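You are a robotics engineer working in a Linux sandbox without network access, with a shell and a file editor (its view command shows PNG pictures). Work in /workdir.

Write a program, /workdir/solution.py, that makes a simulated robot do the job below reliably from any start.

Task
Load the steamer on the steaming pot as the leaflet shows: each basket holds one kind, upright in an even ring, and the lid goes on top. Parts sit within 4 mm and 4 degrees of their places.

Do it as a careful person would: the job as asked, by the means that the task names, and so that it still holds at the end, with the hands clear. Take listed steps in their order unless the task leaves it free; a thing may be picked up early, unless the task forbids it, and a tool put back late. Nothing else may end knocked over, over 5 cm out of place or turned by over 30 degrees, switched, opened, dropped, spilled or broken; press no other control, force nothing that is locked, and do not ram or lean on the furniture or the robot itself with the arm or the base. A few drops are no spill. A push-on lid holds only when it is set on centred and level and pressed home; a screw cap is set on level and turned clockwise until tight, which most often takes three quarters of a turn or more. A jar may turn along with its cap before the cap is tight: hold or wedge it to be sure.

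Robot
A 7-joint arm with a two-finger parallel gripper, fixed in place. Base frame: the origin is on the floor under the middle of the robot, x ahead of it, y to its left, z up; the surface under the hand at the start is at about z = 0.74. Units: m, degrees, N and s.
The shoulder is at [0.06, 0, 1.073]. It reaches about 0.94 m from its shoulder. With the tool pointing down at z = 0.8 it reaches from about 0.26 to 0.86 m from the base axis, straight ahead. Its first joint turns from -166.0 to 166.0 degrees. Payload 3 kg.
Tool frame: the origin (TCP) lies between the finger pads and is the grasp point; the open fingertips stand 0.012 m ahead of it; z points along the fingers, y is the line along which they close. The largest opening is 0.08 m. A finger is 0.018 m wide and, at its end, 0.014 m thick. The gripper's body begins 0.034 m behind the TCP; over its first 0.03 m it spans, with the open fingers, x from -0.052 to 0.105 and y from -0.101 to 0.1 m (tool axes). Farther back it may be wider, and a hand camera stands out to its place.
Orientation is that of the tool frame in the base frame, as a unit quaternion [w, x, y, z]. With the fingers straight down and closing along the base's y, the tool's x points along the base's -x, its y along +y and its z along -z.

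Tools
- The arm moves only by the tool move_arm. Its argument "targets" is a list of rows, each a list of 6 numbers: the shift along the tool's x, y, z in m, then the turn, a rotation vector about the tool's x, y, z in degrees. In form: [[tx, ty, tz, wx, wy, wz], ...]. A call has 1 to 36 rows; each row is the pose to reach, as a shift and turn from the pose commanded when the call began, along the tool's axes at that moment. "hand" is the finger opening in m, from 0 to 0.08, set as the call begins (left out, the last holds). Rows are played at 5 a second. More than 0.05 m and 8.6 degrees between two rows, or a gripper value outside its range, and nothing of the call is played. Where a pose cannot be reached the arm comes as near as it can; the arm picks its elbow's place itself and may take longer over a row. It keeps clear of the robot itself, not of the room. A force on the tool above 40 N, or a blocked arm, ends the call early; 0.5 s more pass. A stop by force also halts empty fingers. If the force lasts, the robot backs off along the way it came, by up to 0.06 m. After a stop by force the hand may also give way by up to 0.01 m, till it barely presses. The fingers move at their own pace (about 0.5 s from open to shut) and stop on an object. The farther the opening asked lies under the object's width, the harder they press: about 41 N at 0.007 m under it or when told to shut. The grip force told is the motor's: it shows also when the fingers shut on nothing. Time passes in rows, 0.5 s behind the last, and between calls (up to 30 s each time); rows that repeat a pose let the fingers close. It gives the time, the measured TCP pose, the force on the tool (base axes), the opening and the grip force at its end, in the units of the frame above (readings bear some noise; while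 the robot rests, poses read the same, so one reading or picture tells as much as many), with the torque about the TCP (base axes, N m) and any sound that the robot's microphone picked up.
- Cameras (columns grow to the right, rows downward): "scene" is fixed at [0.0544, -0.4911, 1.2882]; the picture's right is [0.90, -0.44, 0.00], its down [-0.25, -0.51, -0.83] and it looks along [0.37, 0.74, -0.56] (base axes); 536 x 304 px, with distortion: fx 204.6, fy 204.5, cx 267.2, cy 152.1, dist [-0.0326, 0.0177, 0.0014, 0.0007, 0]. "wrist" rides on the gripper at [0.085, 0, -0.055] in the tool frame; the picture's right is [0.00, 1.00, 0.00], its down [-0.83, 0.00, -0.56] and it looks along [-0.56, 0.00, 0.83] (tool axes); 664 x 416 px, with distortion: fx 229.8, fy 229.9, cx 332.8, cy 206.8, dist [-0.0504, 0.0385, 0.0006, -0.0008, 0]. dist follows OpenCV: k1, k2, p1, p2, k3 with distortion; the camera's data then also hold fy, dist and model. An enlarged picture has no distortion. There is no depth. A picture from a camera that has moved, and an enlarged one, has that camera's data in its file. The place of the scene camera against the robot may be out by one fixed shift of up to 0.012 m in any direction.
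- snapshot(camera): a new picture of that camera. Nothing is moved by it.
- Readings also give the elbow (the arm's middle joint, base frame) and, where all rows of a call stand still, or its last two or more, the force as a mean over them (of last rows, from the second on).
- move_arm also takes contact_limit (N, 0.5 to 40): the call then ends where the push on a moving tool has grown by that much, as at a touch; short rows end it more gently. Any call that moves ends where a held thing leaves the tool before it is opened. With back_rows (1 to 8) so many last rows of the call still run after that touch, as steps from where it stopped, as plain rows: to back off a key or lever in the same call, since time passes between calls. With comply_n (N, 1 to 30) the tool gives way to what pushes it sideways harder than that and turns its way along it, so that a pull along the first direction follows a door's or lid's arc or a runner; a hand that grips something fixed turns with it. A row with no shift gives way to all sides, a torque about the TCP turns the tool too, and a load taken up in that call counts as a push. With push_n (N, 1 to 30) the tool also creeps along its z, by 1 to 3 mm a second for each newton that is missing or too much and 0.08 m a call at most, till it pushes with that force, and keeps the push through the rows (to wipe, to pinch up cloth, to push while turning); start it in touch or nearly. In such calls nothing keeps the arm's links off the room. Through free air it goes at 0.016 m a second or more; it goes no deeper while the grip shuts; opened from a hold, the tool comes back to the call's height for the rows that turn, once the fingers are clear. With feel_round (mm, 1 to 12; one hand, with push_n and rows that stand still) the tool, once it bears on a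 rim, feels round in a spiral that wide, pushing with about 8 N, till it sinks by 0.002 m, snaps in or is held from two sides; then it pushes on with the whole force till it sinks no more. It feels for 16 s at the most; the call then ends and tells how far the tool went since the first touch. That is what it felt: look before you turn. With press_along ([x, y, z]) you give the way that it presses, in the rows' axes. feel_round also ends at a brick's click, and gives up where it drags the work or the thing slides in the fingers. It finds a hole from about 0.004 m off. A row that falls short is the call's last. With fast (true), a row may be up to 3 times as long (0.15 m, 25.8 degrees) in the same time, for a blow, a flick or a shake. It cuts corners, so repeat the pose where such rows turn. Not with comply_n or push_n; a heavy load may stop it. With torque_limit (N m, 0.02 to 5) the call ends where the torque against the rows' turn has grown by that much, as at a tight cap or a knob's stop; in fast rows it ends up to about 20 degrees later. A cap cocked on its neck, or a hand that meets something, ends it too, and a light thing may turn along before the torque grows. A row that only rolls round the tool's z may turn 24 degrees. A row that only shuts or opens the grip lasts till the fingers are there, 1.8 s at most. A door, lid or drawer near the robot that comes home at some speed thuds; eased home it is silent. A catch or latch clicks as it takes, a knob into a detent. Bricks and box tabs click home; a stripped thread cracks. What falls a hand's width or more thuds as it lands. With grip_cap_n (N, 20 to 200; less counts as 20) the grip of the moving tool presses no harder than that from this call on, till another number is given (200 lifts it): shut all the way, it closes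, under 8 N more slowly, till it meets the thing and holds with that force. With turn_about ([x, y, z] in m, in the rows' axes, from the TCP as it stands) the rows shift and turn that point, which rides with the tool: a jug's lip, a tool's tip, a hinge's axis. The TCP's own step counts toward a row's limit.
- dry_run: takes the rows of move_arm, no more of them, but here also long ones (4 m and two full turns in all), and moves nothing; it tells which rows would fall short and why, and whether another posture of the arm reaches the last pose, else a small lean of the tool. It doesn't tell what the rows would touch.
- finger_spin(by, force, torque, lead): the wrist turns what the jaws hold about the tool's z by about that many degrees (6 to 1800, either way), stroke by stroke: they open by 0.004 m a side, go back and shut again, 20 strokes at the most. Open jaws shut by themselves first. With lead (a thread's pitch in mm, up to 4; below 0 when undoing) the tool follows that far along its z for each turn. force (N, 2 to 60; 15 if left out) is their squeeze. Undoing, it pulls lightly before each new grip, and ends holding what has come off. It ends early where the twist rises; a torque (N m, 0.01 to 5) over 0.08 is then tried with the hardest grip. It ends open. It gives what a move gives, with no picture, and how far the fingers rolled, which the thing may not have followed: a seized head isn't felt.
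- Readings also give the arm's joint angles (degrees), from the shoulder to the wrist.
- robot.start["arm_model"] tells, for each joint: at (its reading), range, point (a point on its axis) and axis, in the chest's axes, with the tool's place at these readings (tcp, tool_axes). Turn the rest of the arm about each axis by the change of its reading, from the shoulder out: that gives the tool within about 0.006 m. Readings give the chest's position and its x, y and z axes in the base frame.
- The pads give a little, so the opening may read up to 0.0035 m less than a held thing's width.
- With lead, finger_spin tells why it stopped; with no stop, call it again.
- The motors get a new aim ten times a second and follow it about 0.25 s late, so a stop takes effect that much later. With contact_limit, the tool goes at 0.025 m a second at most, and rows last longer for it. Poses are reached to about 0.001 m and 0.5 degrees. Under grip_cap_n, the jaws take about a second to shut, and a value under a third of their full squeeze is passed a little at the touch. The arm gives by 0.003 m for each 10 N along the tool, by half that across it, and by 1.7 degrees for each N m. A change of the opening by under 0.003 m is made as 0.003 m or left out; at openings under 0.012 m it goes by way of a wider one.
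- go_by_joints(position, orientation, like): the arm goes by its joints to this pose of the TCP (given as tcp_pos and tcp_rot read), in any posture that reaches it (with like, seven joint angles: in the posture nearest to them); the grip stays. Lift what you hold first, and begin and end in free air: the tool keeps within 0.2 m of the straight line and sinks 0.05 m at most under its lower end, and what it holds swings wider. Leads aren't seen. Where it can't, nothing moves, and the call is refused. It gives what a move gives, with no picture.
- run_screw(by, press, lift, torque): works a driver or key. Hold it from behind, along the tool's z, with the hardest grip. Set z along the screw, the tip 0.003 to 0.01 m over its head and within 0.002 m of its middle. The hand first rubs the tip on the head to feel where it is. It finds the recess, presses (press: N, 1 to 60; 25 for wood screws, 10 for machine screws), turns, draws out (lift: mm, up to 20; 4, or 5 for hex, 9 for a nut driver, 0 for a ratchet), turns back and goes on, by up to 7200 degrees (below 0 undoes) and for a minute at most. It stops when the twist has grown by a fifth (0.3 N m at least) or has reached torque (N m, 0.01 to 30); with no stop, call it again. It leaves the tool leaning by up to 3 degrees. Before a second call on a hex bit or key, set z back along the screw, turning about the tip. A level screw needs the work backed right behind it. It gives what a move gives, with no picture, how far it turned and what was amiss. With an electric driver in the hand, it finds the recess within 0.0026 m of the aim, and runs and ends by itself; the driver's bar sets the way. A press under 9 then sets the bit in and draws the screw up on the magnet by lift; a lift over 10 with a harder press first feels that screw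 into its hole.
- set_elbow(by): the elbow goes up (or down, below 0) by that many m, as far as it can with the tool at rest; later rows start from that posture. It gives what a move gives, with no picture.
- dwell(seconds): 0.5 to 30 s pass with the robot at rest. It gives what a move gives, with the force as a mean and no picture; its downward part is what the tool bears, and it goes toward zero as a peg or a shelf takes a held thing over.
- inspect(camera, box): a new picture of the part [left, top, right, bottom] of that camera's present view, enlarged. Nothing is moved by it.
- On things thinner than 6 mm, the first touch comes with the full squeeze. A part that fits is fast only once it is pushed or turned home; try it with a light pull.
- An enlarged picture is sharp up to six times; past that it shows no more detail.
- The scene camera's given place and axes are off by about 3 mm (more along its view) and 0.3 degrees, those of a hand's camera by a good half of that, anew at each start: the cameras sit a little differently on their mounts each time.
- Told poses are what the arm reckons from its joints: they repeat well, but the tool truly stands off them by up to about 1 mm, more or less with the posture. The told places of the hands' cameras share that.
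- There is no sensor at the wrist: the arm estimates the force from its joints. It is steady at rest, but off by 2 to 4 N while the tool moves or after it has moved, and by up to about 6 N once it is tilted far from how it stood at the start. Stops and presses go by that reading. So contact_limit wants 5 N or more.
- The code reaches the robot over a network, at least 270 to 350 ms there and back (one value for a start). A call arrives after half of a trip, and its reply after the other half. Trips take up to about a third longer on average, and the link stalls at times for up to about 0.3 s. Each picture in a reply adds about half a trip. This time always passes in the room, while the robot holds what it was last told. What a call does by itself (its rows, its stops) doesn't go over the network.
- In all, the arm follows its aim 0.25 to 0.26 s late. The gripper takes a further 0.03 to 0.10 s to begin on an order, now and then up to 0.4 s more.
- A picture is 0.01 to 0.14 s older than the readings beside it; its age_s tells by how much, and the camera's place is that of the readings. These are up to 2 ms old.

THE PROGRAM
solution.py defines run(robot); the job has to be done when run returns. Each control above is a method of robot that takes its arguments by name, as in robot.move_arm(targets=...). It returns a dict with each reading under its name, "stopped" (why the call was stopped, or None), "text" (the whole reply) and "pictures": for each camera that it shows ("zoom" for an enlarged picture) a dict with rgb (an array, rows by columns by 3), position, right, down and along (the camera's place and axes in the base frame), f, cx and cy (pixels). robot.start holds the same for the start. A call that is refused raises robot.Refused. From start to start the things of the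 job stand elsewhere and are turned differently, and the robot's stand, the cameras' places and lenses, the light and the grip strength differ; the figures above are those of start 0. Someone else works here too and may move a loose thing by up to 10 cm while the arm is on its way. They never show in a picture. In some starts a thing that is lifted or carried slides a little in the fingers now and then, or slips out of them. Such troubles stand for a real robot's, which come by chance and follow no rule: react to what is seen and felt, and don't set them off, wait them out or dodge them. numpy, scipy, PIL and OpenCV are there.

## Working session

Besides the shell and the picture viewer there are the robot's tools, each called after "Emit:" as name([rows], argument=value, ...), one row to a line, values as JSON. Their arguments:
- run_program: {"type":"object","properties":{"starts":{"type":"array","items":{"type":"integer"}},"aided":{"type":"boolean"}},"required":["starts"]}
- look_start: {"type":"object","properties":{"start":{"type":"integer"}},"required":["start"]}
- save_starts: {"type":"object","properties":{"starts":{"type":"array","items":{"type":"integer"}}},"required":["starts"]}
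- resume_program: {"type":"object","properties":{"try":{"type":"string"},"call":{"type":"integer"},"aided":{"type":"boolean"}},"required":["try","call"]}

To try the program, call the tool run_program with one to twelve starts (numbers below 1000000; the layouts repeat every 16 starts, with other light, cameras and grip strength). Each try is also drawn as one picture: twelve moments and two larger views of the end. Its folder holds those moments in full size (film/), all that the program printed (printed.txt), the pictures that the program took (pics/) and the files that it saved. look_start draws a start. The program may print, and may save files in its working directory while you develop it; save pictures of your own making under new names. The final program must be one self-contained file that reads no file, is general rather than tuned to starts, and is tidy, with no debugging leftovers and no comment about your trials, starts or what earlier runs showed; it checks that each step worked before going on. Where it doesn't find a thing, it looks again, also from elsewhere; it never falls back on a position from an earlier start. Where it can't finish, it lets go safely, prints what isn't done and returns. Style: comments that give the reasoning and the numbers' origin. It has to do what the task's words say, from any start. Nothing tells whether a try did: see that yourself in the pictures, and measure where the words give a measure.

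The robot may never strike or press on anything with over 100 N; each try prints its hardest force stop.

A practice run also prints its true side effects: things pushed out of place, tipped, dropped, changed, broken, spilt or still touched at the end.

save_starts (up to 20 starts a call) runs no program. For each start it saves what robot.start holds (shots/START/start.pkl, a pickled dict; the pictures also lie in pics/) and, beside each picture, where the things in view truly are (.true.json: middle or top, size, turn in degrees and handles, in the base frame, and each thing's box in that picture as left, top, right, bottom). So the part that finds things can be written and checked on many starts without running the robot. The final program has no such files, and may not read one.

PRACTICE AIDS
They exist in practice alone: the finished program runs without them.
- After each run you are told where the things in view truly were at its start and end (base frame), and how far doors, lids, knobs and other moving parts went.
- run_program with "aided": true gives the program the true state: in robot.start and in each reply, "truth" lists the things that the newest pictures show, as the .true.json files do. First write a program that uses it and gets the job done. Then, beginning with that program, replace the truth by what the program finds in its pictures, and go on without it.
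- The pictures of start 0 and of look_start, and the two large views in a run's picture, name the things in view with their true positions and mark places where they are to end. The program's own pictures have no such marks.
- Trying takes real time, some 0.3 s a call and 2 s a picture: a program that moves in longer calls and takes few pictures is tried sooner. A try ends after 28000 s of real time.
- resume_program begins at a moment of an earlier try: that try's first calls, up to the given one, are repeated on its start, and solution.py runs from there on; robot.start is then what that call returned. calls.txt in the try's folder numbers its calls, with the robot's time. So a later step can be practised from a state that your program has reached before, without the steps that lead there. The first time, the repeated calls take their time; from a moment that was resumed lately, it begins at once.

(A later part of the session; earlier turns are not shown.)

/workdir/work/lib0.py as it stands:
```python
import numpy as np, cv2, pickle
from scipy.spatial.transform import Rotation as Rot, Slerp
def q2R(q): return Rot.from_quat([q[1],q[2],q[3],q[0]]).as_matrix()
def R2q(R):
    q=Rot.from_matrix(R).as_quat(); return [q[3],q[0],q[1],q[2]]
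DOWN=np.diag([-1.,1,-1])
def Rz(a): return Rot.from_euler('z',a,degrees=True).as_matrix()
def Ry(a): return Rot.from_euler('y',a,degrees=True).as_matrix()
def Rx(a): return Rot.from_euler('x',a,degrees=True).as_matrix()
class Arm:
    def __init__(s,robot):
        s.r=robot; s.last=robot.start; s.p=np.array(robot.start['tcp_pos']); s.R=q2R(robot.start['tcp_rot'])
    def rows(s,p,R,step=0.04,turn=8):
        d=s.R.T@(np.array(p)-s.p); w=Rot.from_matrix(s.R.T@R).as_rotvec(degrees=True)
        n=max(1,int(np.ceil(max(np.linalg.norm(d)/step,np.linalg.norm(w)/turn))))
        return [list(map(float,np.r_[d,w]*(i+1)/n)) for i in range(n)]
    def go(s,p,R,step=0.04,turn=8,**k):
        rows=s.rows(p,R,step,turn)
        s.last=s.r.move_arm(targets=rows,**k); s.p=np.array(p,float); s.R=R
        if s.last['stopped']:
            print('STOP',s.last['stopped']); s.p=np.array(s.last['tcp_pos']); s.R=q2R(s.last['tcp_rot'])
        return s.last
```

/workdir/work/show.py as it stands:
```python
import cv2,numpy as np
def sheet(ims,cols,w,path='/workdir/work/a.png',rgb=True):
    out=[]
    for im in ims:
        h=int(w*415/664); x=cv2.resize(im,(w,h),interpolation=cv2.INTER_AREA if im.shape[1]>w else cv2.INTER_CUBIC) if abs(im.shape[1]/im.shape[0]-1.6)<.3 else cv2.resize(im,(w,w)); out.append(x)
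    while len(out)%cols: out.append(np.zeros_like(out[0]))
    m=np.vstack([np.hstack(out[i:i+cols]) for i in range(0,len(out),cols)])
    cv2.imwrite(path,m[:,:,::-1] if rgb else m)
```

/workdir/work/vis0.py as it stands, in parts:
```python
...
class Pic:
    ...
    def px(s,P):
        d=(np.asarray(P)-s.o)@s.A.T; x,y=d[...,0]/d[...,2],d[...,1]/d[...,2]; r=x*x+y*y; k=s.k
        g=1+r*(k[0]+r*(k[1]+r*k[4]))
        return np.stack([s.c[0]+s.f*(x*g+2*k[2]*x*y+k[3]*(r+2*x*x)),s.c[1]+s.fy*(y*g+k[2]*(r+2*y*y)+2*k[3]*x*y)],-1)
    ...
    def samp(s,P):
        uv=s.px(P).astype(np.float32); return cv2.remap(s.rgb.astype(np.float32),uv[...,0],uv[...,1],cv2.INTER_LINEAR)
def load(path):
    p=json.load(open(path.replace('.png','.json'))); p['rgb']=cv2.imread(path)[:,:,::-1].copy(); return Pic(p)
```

View /workdir/work/a.png

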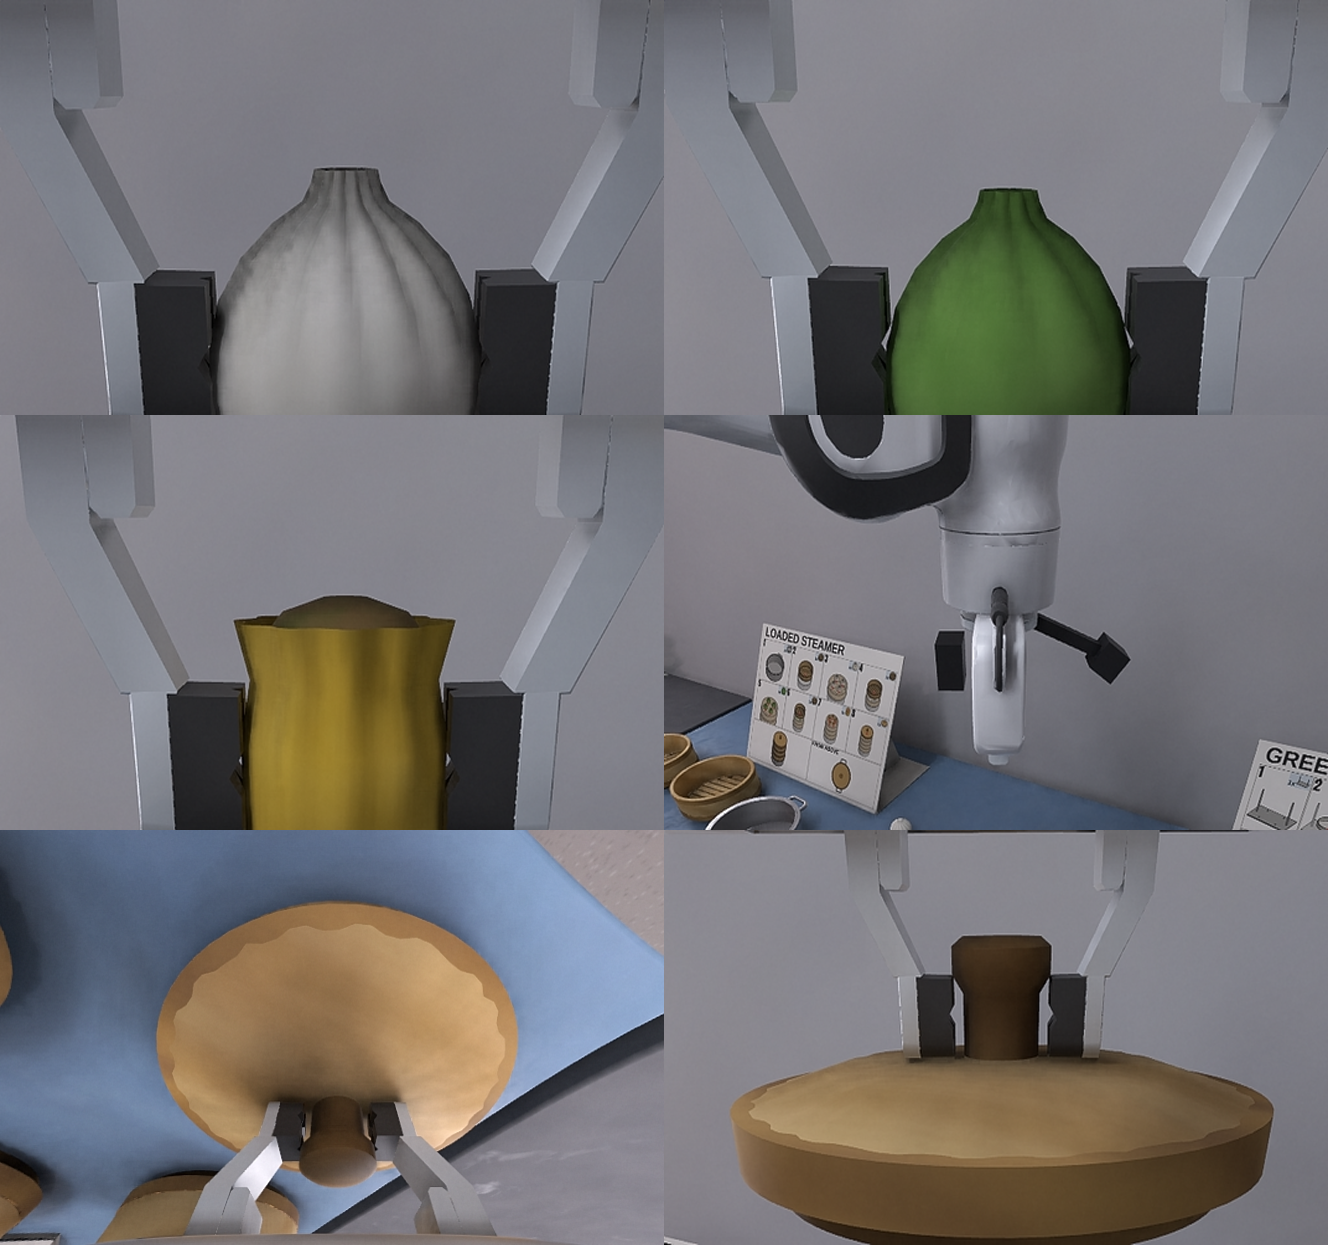

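```bash
cd /workdir; python3 - <<'E'
import sys; sys.path.insert(0,'work')
from vis0 import *
from lib0 import q2R
L=pickle.load(open('runs/008_start1/log.pkl','rb'))
def plane(l,axis,ur,zr,res,grid):
    p=Pic(l['pic']); R=q2R(l['rot']); t=np.array(l['tcp'])
    u=np.arange(*ur,res); z=np.arange(*zr,res)
    P=t+u[None,:,None]*R[:,axis]+z[:,None,None]*R[:,2]
    im=p.samp(P).astype(np.uint8).copy()
    for m in range(-300,300,grid):
        i=int(round((m/1000-ur[0])/res))
        if 0<=i<im.shape[1]: im[::3,i]=(255,0,0); cv2.putText(im,str(m),(i+2,12),0,.35,(255,255,0))
        i=int(round((m/1000-zr[0])/res))
        if 0<=i<im.shape[0]: im[i,::3]=(255,0,0); cv2.putText(im,str(m),(2,i-2),0,.35,(255,255,0))
    return im
a=plane(L[8],1,(-.09,.09),(-.025,.065),0.000225,10)[:400,:800]
b=plane(L[1],0,(-.12,.13),(-.18,.02),0.0005,20)[:400,:500]
cv2.imwrite('work/a.png',np.hstack([a,b])[:,:,::-1])
# dumpling profiles: silhouette half-width against height, from the tangent rays
for i,name in ((0,'white'),(2,'green'),(3,'yellow')):
    l=L[i]; im=plane(l,1,(-.03,.03),(-.025,.012),0.0001,1000).astype(float)
    bg=im[5,300]; d=np.abs(im-bg).max(2)
    if name=='white': print(name); 
    s=(im.max(2)-im.min(2))/(im.max(2)+1)
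    out=[]
    for r in range(20,im.shape[0],20):
        if name=='white':
            g=np.abs(np.gradient(cv2.GaussianBlur(im[...,2],(0,0),1.5)[r])); m=(g>1.2)&(abs(np.arange(600)-300)<215)
        else: m=(im[r,:,1]>1.3*im[r,:,2])
        x=np.flatnonzero(m); out.append((round(-25+r/10),(x.max()-x.min())/20 if len(x) else 0))
    print(name,[(a,float(b)) for a,b in out])
E
```

```text
white
white [(-23, 0.0), (-21, 0.0), (-19, 0.0), (-17, 0.0), (-15, 0.0), (-13, 0.0), (-11, 0.0), (-9, 0.0), (-7, 0.0), (-5, 0.0), (-3, 5.25), (-1, 7.35), (1, 10.75), (3, 13.25), (5, 15.2), (7, 19.3), (9, 19.6), (11, 19.3)]
green [(-23, 0.0), (-21, 0.0), (-19, 0.0), (-17, 0.0), (-15, 0.0), (-13, 0.0), (-11, 0.0), (-9, 0.0), (-7, 0.0), (-5, 0.0), (-3, 0.0), (-1, 4.4), (1, 6.55), (3, 9.75), (5, 12.1), (7, 15.55), (9, 16.3), (11, 16.8)]
yellow [(-23, 0.0), (-21, 0.0), (-19, 0.0), (-17, 0.0), (-15, 0.0), (-13, 0.0), (-11, 0.0), (-9, 0.0), (-7, 0.0), (-5, 0.0), (-3, 0.0), (-1, 8.0), (1, 14.45), (3, 13.8), (5, 13.15), (7, 13.85), (9, 14.8), (11, 14.8)]
```

View /workdir/work/a.png

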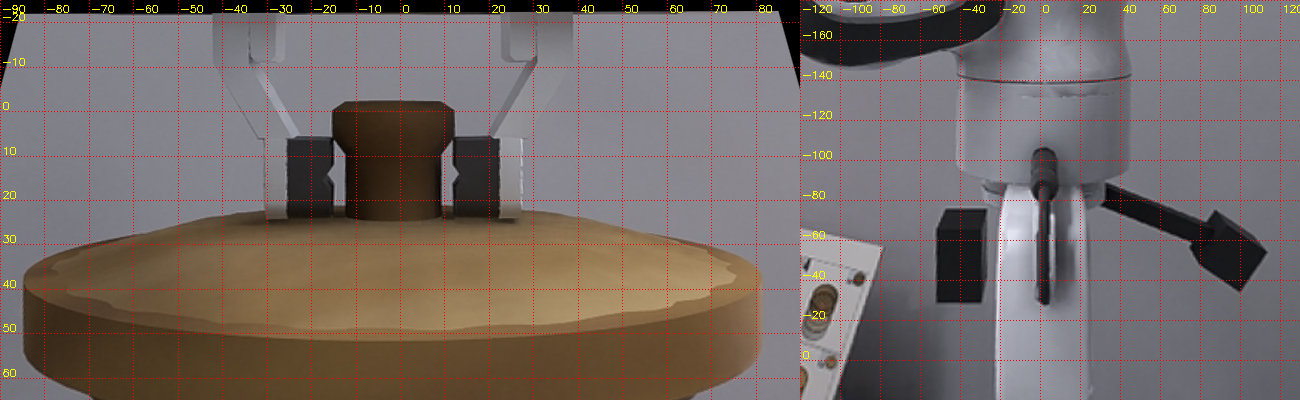

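Emit:
save_starts(starts=[16,17,18,19,20,21,22,23,24,25,26,27,28,29,30,31,32,33,34,35])

```text
shots/16: start.pkl, pics/000_scene.true.json, pics/000_wrist.true.json
shots/17: start.pkl, pics/000_scene.true.json, pics/000_wrist.true.json
shots/18: start.pkl, pics/000_scene.true.json, pics/000_wrist.true.json
shots/19: start.pkl, pics/000_scene.true.json, pics/000_wrist.true.json
shots/20: start.pkl, pics/000_scene.true.json, pics/000_wrist.true.json
shots/21: start.pkl, pics/000_scene.true.json, pics/000_wrist.true.json
shots/22: start.pkl, pics/000_scene.true.json, pics/000_wrist.true.json
shots/23: start.pkl, pics/000_scene.true.json, pics/000_wrist.true.json
shots/24: start.pkl, pics/000_scene.true.json, pics/000_wrist.true.json
shots/25: start.pkl, pics/000_scene.true.json, pics/000_wrist.true.json
shots/26: start.pkl, pics/000_scene.true.json, pics/000_wrist.true.json
shots/27: start.pkl, pics/000_scene.true.json, pics/000_wrist.true.json
shots/28: start.pkl, pics/000_scene.true.json, pics/000_wrist.true.json
shots/29: start.pkl, pics/000_scene.true.json, pics/000_wrist.true.json
shots/30: start.pkl, pics/000_scene.true.json, pics/000_wrist.true.json
shots/31: start.pkl, pics/000_scene.true.json, pics/000_wrist.true.json
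shots/32: start.pkl, pics/000_scene.true.json, pics/000_wrist.true.json
shots/33: start.pkl, pics/000_scene.true.json, pics/000_wrist.true.json
shots/34: start.pkl, pics/000_scene.true.json, pics/000_wrist.true.json
shots/35: start.pkl, pics/000_scene.true.json, pics/000_wrist.true.json
```

```bash
cd /workdir; python3 - <<'E'
import sys; sys.path.insert(0,'work')
from vis0 import *
from show import sheet
from collections import defaultdict
S=defaultdict(list); ims=[]
def feat(c): c=np.asarray(c,float)+8; return np.stack([np.log(c.mean(-1)),np.log(c[...,0]/c[...,1]),np.log(c[...,2]/c[...,1])],-1)
for i in range(36):
    d=pickle.load(open(f'shots/{i}/start.pkl','rb')); p=Pic(d['pictures']['wrist']); F=feat(p.rgb)
    if i>=16: ims.append(p.rgb)
    blue=(F[...,2]-F[...,1]>0.38); t=np.median(F[blue],0); S['table'].append(t)
    for q in (5,95): S[f'table{q}'].append(np.percentile(F[blue],q,axis=0)-t)
    for th in json.load(open(f'shots/{i}/pics/000_wrist.true.json'))['things']:
        c=np.array(th['centre']); uv=p.px(c)
        if not(15<uv[0]<650 and 15<uv[1]<262): continue
        n=th['name'].split()[-2] if 'dump' in th['name'] else th['name'].split()[-1]
        if n=='basket':
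            a=np.linspace(0,6.28,40); f=feat(p.samp((c+np.c_[.0755*np.cos(a),.0755*np.sin(a),0*a+.028])[None])[0]); S[n].append(np.median(f,0)-t); continue
        u,v=uv.astype(int); f=F[v-4:v+5,u-4:u+5].reshape(-1,3)
        if n=='yellow': f=f[f[:,2]<np.percentile(f[:,2],40)]
        S[n].append(np.median(f,0)-t)
        if abs(c[2]-.7655)<.002:
            a=np.linspace(0,6.28,20); f=feat(p.samp((c*[1,1,0]+np.c_[.034*np.cos(a),.034*np.sin(a),0*a+.75])[None])[0]); S['slate'].append(np.median(f,0)-t)
for k,v in S.items(): v=np.array(v); print(k,len(v),'p3',np.percentile(v,3,axis=0).round(2),'med',np.median(v,0).round(2),'p97',np.percentile(v,97,axis=0).round(2))
sheet(ims,5,266)
E
```

```text
numpy/_core/fromnumeric.py:3860: RuntimeWarning: Mean of empty slice.
  return _methods._mean(a, axis=axis, dtype=dtype,
numpy/_core/_methods.py:136: RuntimeWarning: invalid value encountered in divide
  ret = um.true_divide(
Traceback (most recent call last):
  File "<stdin>", line 11, in <module>
IndexError: index -1 is out of bounds for axis 0 with size 0
```

View /workdir/work/a.png

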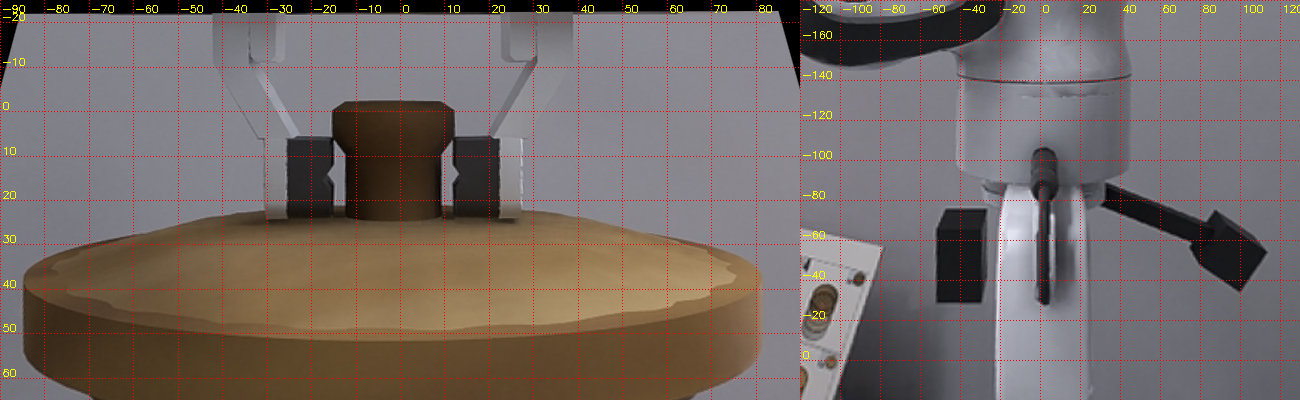

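```bash
cd /workdir; python3 - <<'E'
import sys; sys.path.insert(0,'work')
from vis0 import *
from show import sheet
from collections import defaultdict
S=defaultdict(list); ims=[]
def feat(c): c=np.asarray(c,float)+8; return np.stack([np.log(c.mean(-1)),np.log(c[...,0]/c[...,1]),np.log(c[...,2]/c[...,1])],-1)
for i in range(36):
    d=pickle.load(open(f'shots/{i}/start.pkl','rb')); p=Pic(d['pictures']['wrist']); F=feat(p.rgb)
    if i>=16: ims.append(p.rgb)
    B=F[...,2]-F[...,1]; blue=B>0.65*np.percentile(B,95); t=np.median(F[blue],0); S['table'].append(t)
    for q in (5,95): S[f'table{q}'].append(np.percentile(F[blue],q,axis=0)-t)
    for th in json.load(open(f'shots/{i}/pics/000_wrist.true.json'))['things']:
        c=np.array(th['centre']); uv=p.px(c)
        if not(15<uv[0]<650 and 15<uv[1]<262): continue
        n=th['name'].split()[-2] if 'dump' in th['name'] else th['name'].split()[-1]
        if n=='basket':
            a=np.linspace(0,6.28,40); f=feat(p.samp((c+np.c_[.0755*np.cos(a),.0755*np.sin(a),0*a+.028])[None])[0]); S[n].append(np.median(f,0)-t); continue
        u,v=uv.astype(int); f=F[v-4:v+5,u-4:u+5].reshape(-1,3)
        if n=='yellow': f=f[f[:,2]<np.percentile(f[:,2],40)]
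        S[n].append(np.median(f,0)-t)
        if abs(c[2]-.7655)<.002:
            a=np.linspace(0,6.28,20); f=feat(p.samp((c*[1,1,0]+np.c_[.034*np.cos(a),.034*np.sin(a),0*a+.75])[None])[0]); S['slate'].append(np.median(f,0)-t)
for k,v in S.items(): v=np.array(v); print(k,len(v),'p3',np.percentile(v,3,axis=0).round(2),'med',np.median(v,0).round(2),'p97',np.percentile(v,97,axis=0).round(2))
print(np.array(S['table'])[:,1:].round(2).tolist())
sheet(ims,5,266)
E
```

```text
table 36 p3 [ 4.62 -0.23  0.13] med [ 4.87 -0.19  0.18] p97 [ 5.08 -0.13  0.24]
table5 36 p3 [-0.53 -0.05 -0.05] med [-0.42 -0.03 -0.03] p97 [-0.37 -0.02 -0.02]
table95 36 p3 [0.13 0.03 0.02] med [0.17 0.04 0.02] p97 [0.26 0.05 0.03]
pot 27 p3 [-0.3   0.18 -0.18] med [-0.02  0.2  -0.16] p97 [ 0.1   0.22 -0.14]
basket 27 p3 [-0.59  0.25 -0.55] med [ 0.07  0.35 -0.5 ] p97 [ 0.23  0.39 -0.29]
bun 86 p3 [ 0.3   0.19 -0.23] med [ 0.47  0.21 -0.21] p97 [ 0.62  0.22 -0.19]
slate 136 p3 [-0.69  0.01 -0.12] med [-0.44  0.14 -0.1 ] p97 [-0.08  0.17 -0.04]
green 96 p3 [-0.37 -0.13 -0.88] med [-0.11 -0.11 -0.84] p97 [ 0.07 -0.09 -0.81]
yellow 86 p3 [-0.39  0.34 -1.16] med [-0.08  0.37 -1.02] p97 [ 0.19  0.4  -0.63]
[[-0.21, 0.19], [-0.17, 0.2], [-0.11, 0.14], [-0.22, 0.24], [-0.23, 0.24], [-0.19, 0.19], [-0.23, 0.23], [-0.21, 0.17], [-0.16, 0.14], [-0.21, 0.17], [-0.19, 0.16], [-0.22, 0.21], [-0.18, 0.21], [-0.19, 0.2], [-0.13, 0.13], [-0.19, 0.14], [-0.22, 0.2], [-0.19, 0.14], [-0.19, 0.16], [-0.18, 0.16], [-0.19, 0.17], [-0.2, 0.24], [-0.2, 0.15], [-0.2, 0.16], [-0.19, 0.19], [-0.24, 0.19], [-0.2, 0.19], [-0.17, 0.13], [-0.17, 0.19], [-0.23, 0.17], [-0.18, 0.18], [-0.18, 0.19], [-0.19, 0.17], [-0.21, 0.14], [-0.18, 0.17], [-0.2, 0.21]]
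```

View /workdir/work/a.png

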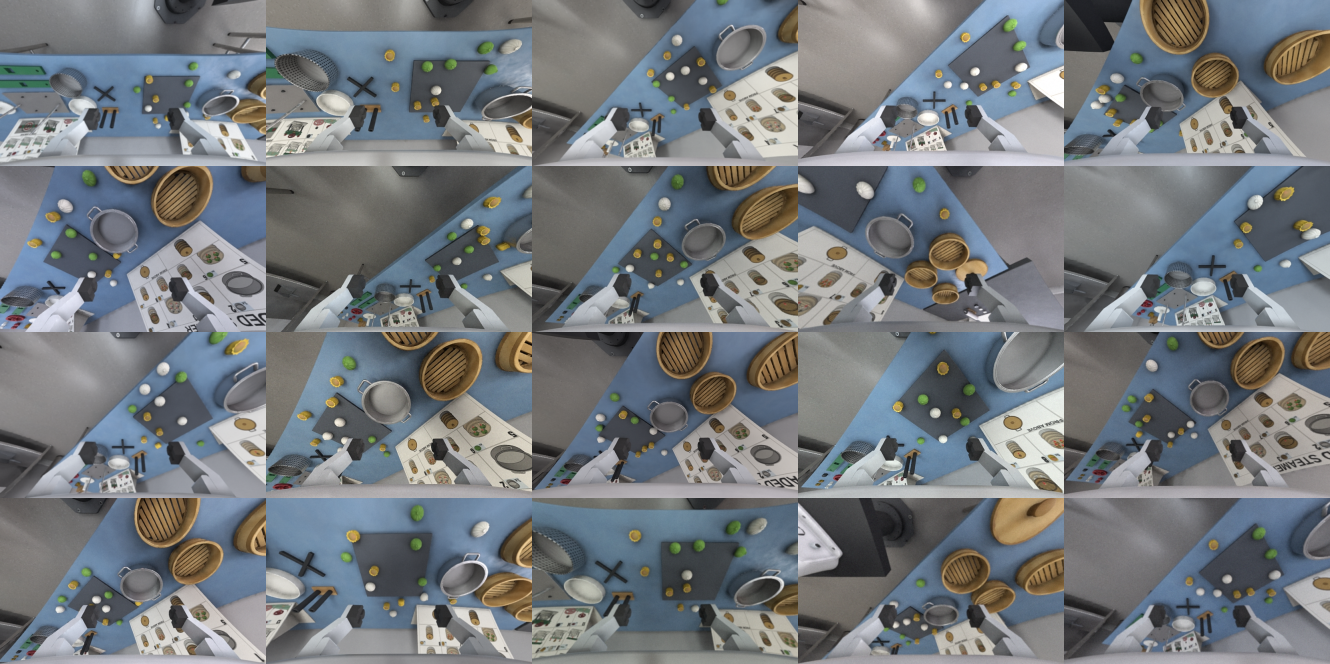

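```bash
mkdir -p /workdir/src; cd /workdir; cat > src/p1_head.py <<'E'
"""Load the bamboo steamer on the steaming pot as its leaflet shows.

The leaflet's steps: a basket on the pot, 4 white buns, a basket, 4 green dumplings, a basket,
5 yellow dumplings, the lid.

All parts are solids of revolution, so one method measures them all: edges in the wrist camera's
pictures are planes that touch the part, and the part's pose is fitted to these planes.  Each part
is measured before it is gripped, again in the hand just above its place, and again once it is
let go; what does not sit right is taken up and set again.

Lengths are in m and angles in degrees.  A tool pose is [x, y, z, yaw, pitch, roll]: all angles
zero is fingers down with the camera on the -x side, and a positive pitch raises the camera.
"""
import itertools
from dataclasses import dataclass, replace

import cv2
import numpy as np
from scipy.spatial.transform import Rotation
from scipy.stats import qmc

MM = 0.001
UP = np.array([0.0, 0.0, 1.0])


class Setback(Exception):
    """A step did not work out; the job looks again and goes on from what it then sees."""


# ---------------------------------------------------------------------------------------------
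# The parts
# ---------------------------------------------------------------------------------------------

@dataclass(frozen=True, eq=False)
class Kind:
    """Shape and colour of a part.  Outlines are (radius, height) nodes of convex pieces."""
    name: str
    colour: tuple           # log(red/green), log(blue/green) once the table has TABLE_COLOUR
    radius: float
    height: float
    outline: tuple = ()
    edges: tuple = ()       # circles (radius, height, side on which the part's own face lies)
    waist: float = 0.0      # height at which the pads should meet a dumpling
    squeeze: float = 0.0    # opening under the width that holds a dumpling with about 2 N


def nodes(*pairs):
    return np.array(pairs, float) * MM


# Sizes and colours are measured on enlarged pictures of the parts.  Soft food keeps a dent from
# 7 N on; the squeezes stay at about a third of that, which is ten times a dumpling's weight.
TABLE_COLOUR = (-0.19, 0.18)
SLATE_COLOUR = (-0.05, 0.08)
NEUTRAL = (0.02, -0.01)
BAMBOO = (0.17, -0.35)
WHITE = Kind("white bun", NEUTRAL, 21 * MM, 32 * MM, waist=11 * MM, squeeze=5 * MM, outline=(
    nodes((15, 0), (19, 4), (21, 10), (20, 16), (16.5, 22), (11, 27), (6, 29.5)),
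    nodes((6, 29), (4.7, 32))))
GREEN = Kind("green dumpling", (-0.30, -0.66), 19 * MM, 29 * MM, waist=10.5 * MM, squeeze=4.2 * MM,
             outline=(nodes((13.5, 0), (17.2, 3.6), (19, 9), (18, 14.5), (15, 20), (10, 24.5),
                            (5.4, 26.7)), nodes((5.4, 26.3), (4.2, 29))))
YELLOW = Kind("yellow dumpling", (0.18, -0.84), 15.5 * MM, 31 * MM, waist=12 * MM, squeeze=3.2 * MM,
              outline=(nodes((12, 0), (14.6, 4), (15.3, 12), (15, 18), (13.7, 23)),
                       nodes((13.7, 23), (15, 28), (4, 31))))
POT = Kind("pot", NEUTRAL, 82 * MM, 60 * MM, edges=((81.6 * MM, 59.5 * MM, -1),))
BASKET = Kind("basket", BAMBOO, 79 * MM, 56 * MM,
              edges=((73 * MM, 56 * MM, 1), (78.3 * MM, 56 * MM, -1)))
LID = Kind("lid", BAMBOO, 81 * MM, 58 * MM, edges=((80.5 * MM, 22 * MM, -1),))
DUMPLINGS = (WHITE, GREEN, YELLOW)

FOOT_DEPTH = 8 * MM         # the foot ring of a basket or the lid sinks this far into its seat
BASKET_FLOOR = 12 * MM      # top of the slats over the basket's foot
BASKET_INNER = 73 * MM
SLATE_THICKNESS = 10 * MM

# From the leaflet's drawings, scaled by the basket's width: the slats run along the pot's handle
# bars, and piece i of n stands 41 mm from the middle, (i + 1/2) / n of a turn from the slats.
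LAYERS = ((WHITE, 4), (GREEN, 4), (YELLOW, 5))
RING_RADIUS = 41 * MM


@dataclass(eq=False)
class Thing:
    """A part and where it is: the middle of its underside, its axis and its slats' direction."""
    kind: Kind
    foot: np.ndarray
    axis: np.ndarray
    turn: float = 0.0

    def at(self, height):
        return self.foot + height * self.axis

    @property
    def middle(self):
        return self.at(0.45 * self.kind.height)

    @property
    def tilt(self):
        return angle_between(self.axis, UP)

    def extent(self, direction):
        """How far a dumpling reaches from its foot along a unit direction."""
        return support(np.vstack(self.kind.outline), direction @ self.axis)

    def moved(self, shift=0.0, rotation=np.eye(3)):
        """The same part after the rigid motion p -> rotation p + shift."""
        return replace(self, foot=rotation @ self.foot + shift, axis=rotation @ self.axis)


# ---------------------------------------------------------------------------------------------
# Geometry
# ---------------------------------------------------------------------------------------------

DOWN = np.diag([-1.0, 1.0, -1.0])
SHOULDER = np.array([0.06, 0.0, 1.073])


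def unit(v):
    return v / np.linalg.norm(v, axis=-1, keepdims=True)


def heading(degrees):
    """Level unit vector(s) at that angle from the base's x."""
    a = np.radians(degrees)
    return np.stack([np.cos(a), np.sin(a), np.zeros_like(a)], axis=-1)


def bearing(v):
    return np.degrees(np.arctan2(v[1], v[0]))


def azimuth(point):
    return bearing(point[:3] - SHOULDER)


def wrap(degrees, period=360.0):
    return (degrees + period / 2) % period - period / 2


def apart(a, b):
    """Level distance between two points."""
    return float(np.hypot(a[0] - b[0], a[1] - b[1]))


def angle_between(a, b):
    return float(np.degrees(np.arccos(np.clip(a @ b, -1.0, 1.0))))


def across(axis):
    """Two unit vectors at right angles to the axis and to each other."""
    first = unit(np.cross(axis, np.eye(3)[np.argmin(np.abs(axis))]))
    return first, np.cross(axis, first)


def support(outline, cosine):
    """Reach of a convex solid of revolution along directions with that cosine to its axis."""
    cosine = np.asarray(cosine)[..., None]
    sine = np.sqrt(np.maximum(1.0 - cosine ** 2, 0.0))
    return (outline[:, 0] * sine + outline[:, 1] * cosine).max(axis=-1)


def axes_of(pose):
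    """Tool axes (as columns) of one pose or of an array of poses."""
    return Rotation.from_euler("ZYX", np.asarray(pose)[..., 3:], degrees=True).as_matrix() @ DOWN


def make_pose(position, yaw, pitch=0.0, roll=0.0):
    return np.array([*position, yaw, pitch, roll], float)


def pose_from(position, axes, near_yaw):
    yaw, pitch, roll = Rotation.from_matrix(axes @ DOWN).as_euler("ZYX", degrees=True)
    return make_pose(position, near_yaw + wrap(yaw - near_yaw), pitch, roll)


def shifted(pose, shift):
    return pose + np.r_[shift, 0.0, 0.0, 0.0]


def into_tool(thing, pose):
    axes = axes_of(pose)
    return thing.moved(-axes.T @ pose[:3], axes.T)


def out_of_tool(thing, pose):
    return thing.moved(pose[:3], axes_of(pose))


def spread_points(count, dimensions):
    """Evenly scattered points in the cube from -1 to 1, the first of them its middle."""
    points = 2 * qmc.Halton(dimensions, scramble=False).random(count) - 1
    points[0] = 0.0
    return points


def least_squares(residuals, start, scale, rounds=12):
    """Gauss-Newton with Cauchy weights, so that stray edges count for little.

    residuals(x) gives the measured misfits (softened beyond scale) and the prior ones (not
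    softened, in units of their spread).  Gives the best x and its cost.
    """
    def both(x):
        measured, prior = residuals(x)
        return np.r_[measured / scale, prior], len(measured)

    def cost(r, n):
        return np.log1p(r[:n] ** 2).sum() + (r[n:] ** 2).sum()

    x = np.array(start, float)
    r, n = both(x)
    for _ in range(rounds):
        weight = np.r_[1 / (1 + r[:n] ** 2), np.ones(len(r) - n)]
        slope = np.stack([(both(x + 1e-5 * e)[0] - r) / 1e-5 for e in np.eye(len(x))], axis=1)
        normal = slope.T @ (weight[:, None] * slope)
        step = -np.linalg.solve(normal + 1e-4 * np.diag(np.diag(normal)) + 1e-6 * np.eye(len(x)),
                                slope.T @ (weight * r))
        for share in (1.5, 1.0, 0.4, 0.1):
            trial = both(x + share * step)[0]
            if cost(trial, n) < cost(r, n):
                break
        gain = cost(r, n) - cost(trial, n)
        if gain > 0:
            x, r = x + share * step, trial
        if gain < 0.01:
            break
    return x, cost(r, n)


E
cat > src/p2_arm.py <<'E'
# ---------------------------------------------------------------------------------------------
# The arm
# ---------------------------------------------------------------------------------------------

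# Joint 7 lets the tool's yaw run from 111 degrees under the arm's azimuth to 217 over it; the
# elbow's swing uses up to 20 of these.
YAW_RANGE = (-92.0, 198.0)
# The wrist's middle lies 0.207 m behind the TCP and 0.088 m toward the elbow.  Its distance from
# the shoulder runs from 0.20 m (arm folded) to 0.719 m (arm stretched).
WRIST_BACK, WRIST_SIDE = 0.207, 0.088
WRIST_REACH = (0.215, 0.712)


def yaws_at(position, yaw, period=360.0):
    """The values of that yaw, give or take whole periods, that joint 7 allows at a position."""
    first = azimuth(position) + YAW_RANGE[0]
    return np.arange(first + (yaw - first) % period, azimuth(position) + YAW_RANGE[1], period)


def subdivide(poses, step, turn):
    """Poses along the straight legs between the given ones, without the first."""
    path = []
    for a, b in zip(poses, poses[1:]):
        change = np.abs(b - a)
        count = max(np.linalg.norm(change[:3]) / step, change[3:].sum() / turn)
        count = int(np.ceil(count - 1e-6))
        path += [a + (b - a) * (i + 1) / count for i in range(count)]
    return path


class Arm:
    """Moves the tool along poses and knows which poses the joints allow."""

    def __init__(self, robot):
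        self.robot = robot
        self.reading = robot.start
        self.model = {key: np.array(value) for key, value in robot.start["arm_model"].items()}
        self.chest = np.array(robot.start["chest position"])
        self.pose = np.zeros(6)
        self.pose = self.measured

    @property
    def measured(self):
        w, x, y, z = self.reading["tcp_rot"]
        axes = Rotation.from_quat([x, y, z, w]).as_matrix()
        return pose_from(self.reading["tcp_pos"], axes, self.pose[3])

    @property
    def opening(self):
        return self.reading["finger_gap"]

    def follow(self, poses, step=0.035, **options):
        """Go through the poses, by that step in each row.  Gives why a call stopped, or None."""
        path = subdivide([self.pose, *poses], step, 8.0) or [self.pose]
        while path:
            # 20 rows of 8 degrees keep each row's rotation vector short of the wrap at 180.
            rows, path = path[:20], path[20:]
            axes = axes_of(self.pose)
            turns = Rotation.from_matrix(axes.T @ axes_of(rows)).as_rotvec(degrees=True)
            shifts = (np.array(rows)[:, :3] - self.pose[:3]) @ axes
            self.reading = self.robot.move_arm(targets=np.c_[shifts, turns].tolist(), **options)
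            self.pose = rows[-1]
            error = np.abs(self.measured - self.pose)
            # Poses are reached to 1 mm and 0.5 degrees; much more means the row fell short.
            if self.reading["stopped"] or error[:3].max() > 2.5 * MM or error[3:].max() > 1.5:
                self.pose = self.measured
                return self.reading["stopped"] or "fell short"
        return None

    def move(self, *poses, **options):
        """As follow, for moves that have to arrive."""
        why = self.follow(poses, **options)
        if why:
            raise Setback(f"the arm stopped: {why}")

    def hand(self, opening):
        self.reading = self.robot.move_arm(targets=[[0.0] * 6],
                                           hand=float(np.clip(opening, 0.0, 0.08)))

    def raise_elbow(self):
        """Sweeps round the base leave the elbow swung out; bring it back up before work."""
        if abs(self.reading["joint angles"][2]) > 35:
            self.reading = self.robot.set_elbow(by=0.1)

    def forward(self, joints):
        """TCP, tool axes, and each joint's point and axis, at these joint angles."""
        model = self.model
        turns = Rotation.from_rotvec(model["axis"] * (joints - model["at"])[:, None],
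                                     degrees=True).as_matrix()
        rotation, shift = np.eye(3), self.chest
        points, axes = [], []
        for turn, point, axis in zip(turns, model["point"], model["axis"]):
            points.append(rotation @ point + shift)
            axes.append(rotation @ axis)
            rotation = rotation @ turn
            shift = points[-1] - rotation @ point
        return (rotation @ model["tcp"] + shift, rotation @ model["tool_axes"].T,
                np.array(points), np.array(axes))

    def posture(self, pose):
        """The joints' points with the elbow up at that pose, or None where it is out of reach."""
        goal = axes_of(pose)
        flange = pose[:3] - WRIST_BACK * goal[:, 2]
        if np.linalg.norm(flange - SHOULDER) > WRIST_REACH[1] + WRIST_SIDE:
            return None
        joints = np.array([azimuth(flange), 15.0, 0.0, 120.0, 0.0, 45.0, azimuth(flange) - pose[3]])
        mobility = np.array([1.0, 1.0, 0.15, 1.0, 1.0, 1.0, 1.0])     # the elbow swings last
        for _ in range(25):
            tcp, axes, points, joint_axes = self.forward(joints)
            error = np.r_[pose[:3] - tcp, 0.3 * Rotation.from_matrix(goal @ axes.T).as_rotvec()]
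            if np.abs(error).max() < 0.5 * MM:
                limits = self.model["range"]
                free = np.minimum(joints - limits[:, 0], limits[:, 1] - joints)
                reach = np.linalg.norm(points[5] - SHOULDER)
                allowed = (WRIST_REACH[0] < reach < WRIST_REACH[1] and free[3] > 1.5
                           and np.delete(free, 3).min() > 8 and abs(joints[4]) < 110)
                return points if allowed else None
            slope = np.vstack([np.cross(joint_axes, tcp - points).T, 0.3 * joint_axes.T]) * mobility
            step = mobility * (slope.T @ np.linalg.solve(slope @ slope.T + 2e-4 * np.eye(6), error))
            joints = joints + np.degrees(step) * min(1.0, 0.5 / np.abs(step).max())
        return None


def within_reach(pose):
    """The pose, shifted toward or away from the base just enough for an easy reach."""
    outward = heading(azimuth(pose))
    finger = axes_of(pose)[:, 2]
    wrist = pose[:3] - WRIST_BACK * finger - WRIST_SIDE * unit(outward - (outward @ finger) * finger)
    rise, out = wrist[2] - SHOULDER[2], (wrist - SHOULDER) @ outward
    # However high the wrist is, it stays 0.22 m out, so that the hand clears the upper arm.
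    nearest = max(np.sqrt(max((WRIST_REACH[0] + 0.03) ** 2 - rise ** 2, 0.0)), 0.22)
    farthest = np.sqrt(max((WRIST_REACH[1] - 0.015) ** 2 - rise ** 2, 0.0))
    return shifted(pose, outward * (np.clip(out, nearest, farthest) - out))


E
cat > work/collect.py <<'E'
import pickle,time
CAMP=np.array([0.085,0,-0.055]); CAMA=np.array([[0,1,0],[-0.8282,0,-0.5603],[-0.5603,0,0.8282]])
def run(robot):
    arm=Arm(robot); log=[]; t0=time.time(); things={}
    def go(*p,**k):
        why=arm.follow(p,**k)
        P=arm.posture(p[-1])
        if why or P is None: print('WHY',why,P is None,np.round(p[-1],3),arm.reading['joint angles'],arm.reading['text'][-330:-150] if why else '')
    def keep(tag,r,cam):
        log.append(dict(tag=tag,pic=r['pictures'][cam],truth=r.get('truth'),pose=arm.measured,gap=arm.opening))
        for t in r['truth']:
            for k in list(things):
                if k[0]==t['name'] and apart(k[1],t['centre'])<0.02: del things[k]
            things[t['name'],tuple(t['centre'])]=t
    def zoom(tag,P,size):
        m=arm.measured; d=CAMA@(axes_of(m).T@(P-m[:3])-CAMP); u,v=332+230*d[0]/d[2],207+230*d[1]/d[2]; h=max(35,230*size/d[2])
        keep(tag,robot.inspect(camera='wrist',box=[max(0,u-h),max(0,v-h),min(663,u+h),min(415,v+h)]),'zoom')
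    def campose(target,dist,yaw,pitch,off):
        R=axes_of(make_pose([0,0,0],yaw,pitch)); a=np.radians(off); sight=R@(CAMA[2]*np.cos(a)+CAMA[1]*np.sin(a))
        return within_reach(make_pose(target-dist*sight-R@CAMP,yaw,pitch))
    def travel(p,z):
        a=arm.pose.copy(); a[2]=max(z,a[2]); b=p.copy(); b[2]=max(z,b[2])
        go(*[within_reach(q) for q in [a]+subdivide([a,b],0.08,30)],p)
    azs=np.arange(-75,76,30.0)
    if azimuth(arm.pose)>0: azs=azs[::-1]
    arm.hand(0.015)
    for az in azs:
        travel(campose(SHOULDER*[1,1,0]+0.6*heading(az)+[0,0,.74],0.48,az,22,0),1.11)
        keep('survey',robot.snapshot(camera='wrist'),'wrist')
    arm.hand(0.08); arm.raise_elbow()
    pot=np.array([t for t in things.values() if 'pot' in t['name']][0]['centre'])*[1,1,0]+[0,0,.8]; az=azimuth(pot)
    for rel,dist,pitch in [(-80,.2,0),(0,.3,30),(10,.2,0),(100,.2,0),(180,.3,25),(190,.2,0)]:
        travel(campose(pot,dist,az+rel,pitch,-8),1.1 if rel==-80 else 0.9); zoom('pot',pot,0.1)
    for t in list(things.values()):
        c=np.array(t['centre']); az=azimuth(c)
        if 'basket' in t['name'] or 'lid' in t['name']:
            travel(campose(c,0.28,az,15,-5),0.95); zoom(t['name'],c,0.1)
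    n=0
    for t in list(things.values()):
        c=np.array(t['centre']); az=azimuth(c)
        if 'dump' not in t['name'] and 'bun' not in t['name']: continue
        n+=1
        if t['tilt']==0 and n%2: continue
        for rel in [-50,50]:
            travel(campose(c,0.175,az+rel,0,10),0.88 if rel<0 else 0.8); zoom((t['name'],t['centre']),c,0.04)
    pickle.dump((log,things),open('log.pkl','wb')); print('real',time.time()-t0)
E
cat src/p1_head.py src/p2_arm.py work/collect.py > solution.py
python3 - <<'E'
import pickle,time,numpy as np
exec(open('/workdir/solution.py').read())
class R: start=pickle.load(open('/workdir/shots/0/start.pkl','rb'))
a=Arm(R); print(a.pose, a.forward(a.model['at'])[:2])
t=time.time()
for p in [[.85,0,.76,0,0,0],[.87,0,.76,0,0,0],[.336,0,.756,0,0,0],[.32,0,.756,0,0,0],[.92,0,.76,180,20,0],[.55,0,.76,0,45,0],[.55,0,.76,180,45,0],[.55,0,.76,90,45,0],[.55,0,.76,0,-25,0],[.4,0,.76,0,-25,0],[.55,0,.76,197,0,0]]:
    P=a.posture(np.array(p)); print(p,None if P is None else P[[3,5]].round(3).tolist())
print(time.time()-t)
E
```

```text
[ 4.37400000e-01 -2.23700000e-01  1.07230000e+00  1.14591559e-04
  1.14591406e-01  1.14591635e-01] (array([ 0.4375, -0.2238,  1.0725]), array([[-1.0e+00,  3.0e-04, -1.4e-03],
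       [ 3.0e-04,  1.0e+00,  1.8e-03],
       [ 1.4e-03,  1.8e-03, -1.0e+00]]))
[0.85, 0, 0.76, 0, 0, 0] [[0.386, 0.0, 1.083], [0.762, -0.0, 0.967]]
[0.87, 0, 0.76, 0, 0, 0] None
[0.336, 0, 0.756, 0, 0, 0] None
[0.32, 0, 0.756, 0, 0, 0] None
[0.92, 0, 0.76, 180, 20, 0] None
[0.55, 0, 0.76, 0, 45, 0] [[0.344, 0.0, 1.234], [0.634, -0.0, 0.969]]
[0.55, 0, 0.76, 180, 45, 0] None
[0.55, 0, 0.76, 90, 45, 0] [[0.298, 0.051, 1.29], [0.51, 0.091, 0.962]]
[0.55, 0, 0.76, 0, -25, 0] [[0.3, 0.0, 1.294], [0.383, -0.0, 0.91]]
[0.4, 0, 0.76, 0, -25, 0] None
[0.55, 0, 0.76, 197, 0, 0] [[0.28, 0.0, 1.315], [0.462, 0.0, 0.967]]
0.011135101318359375
```

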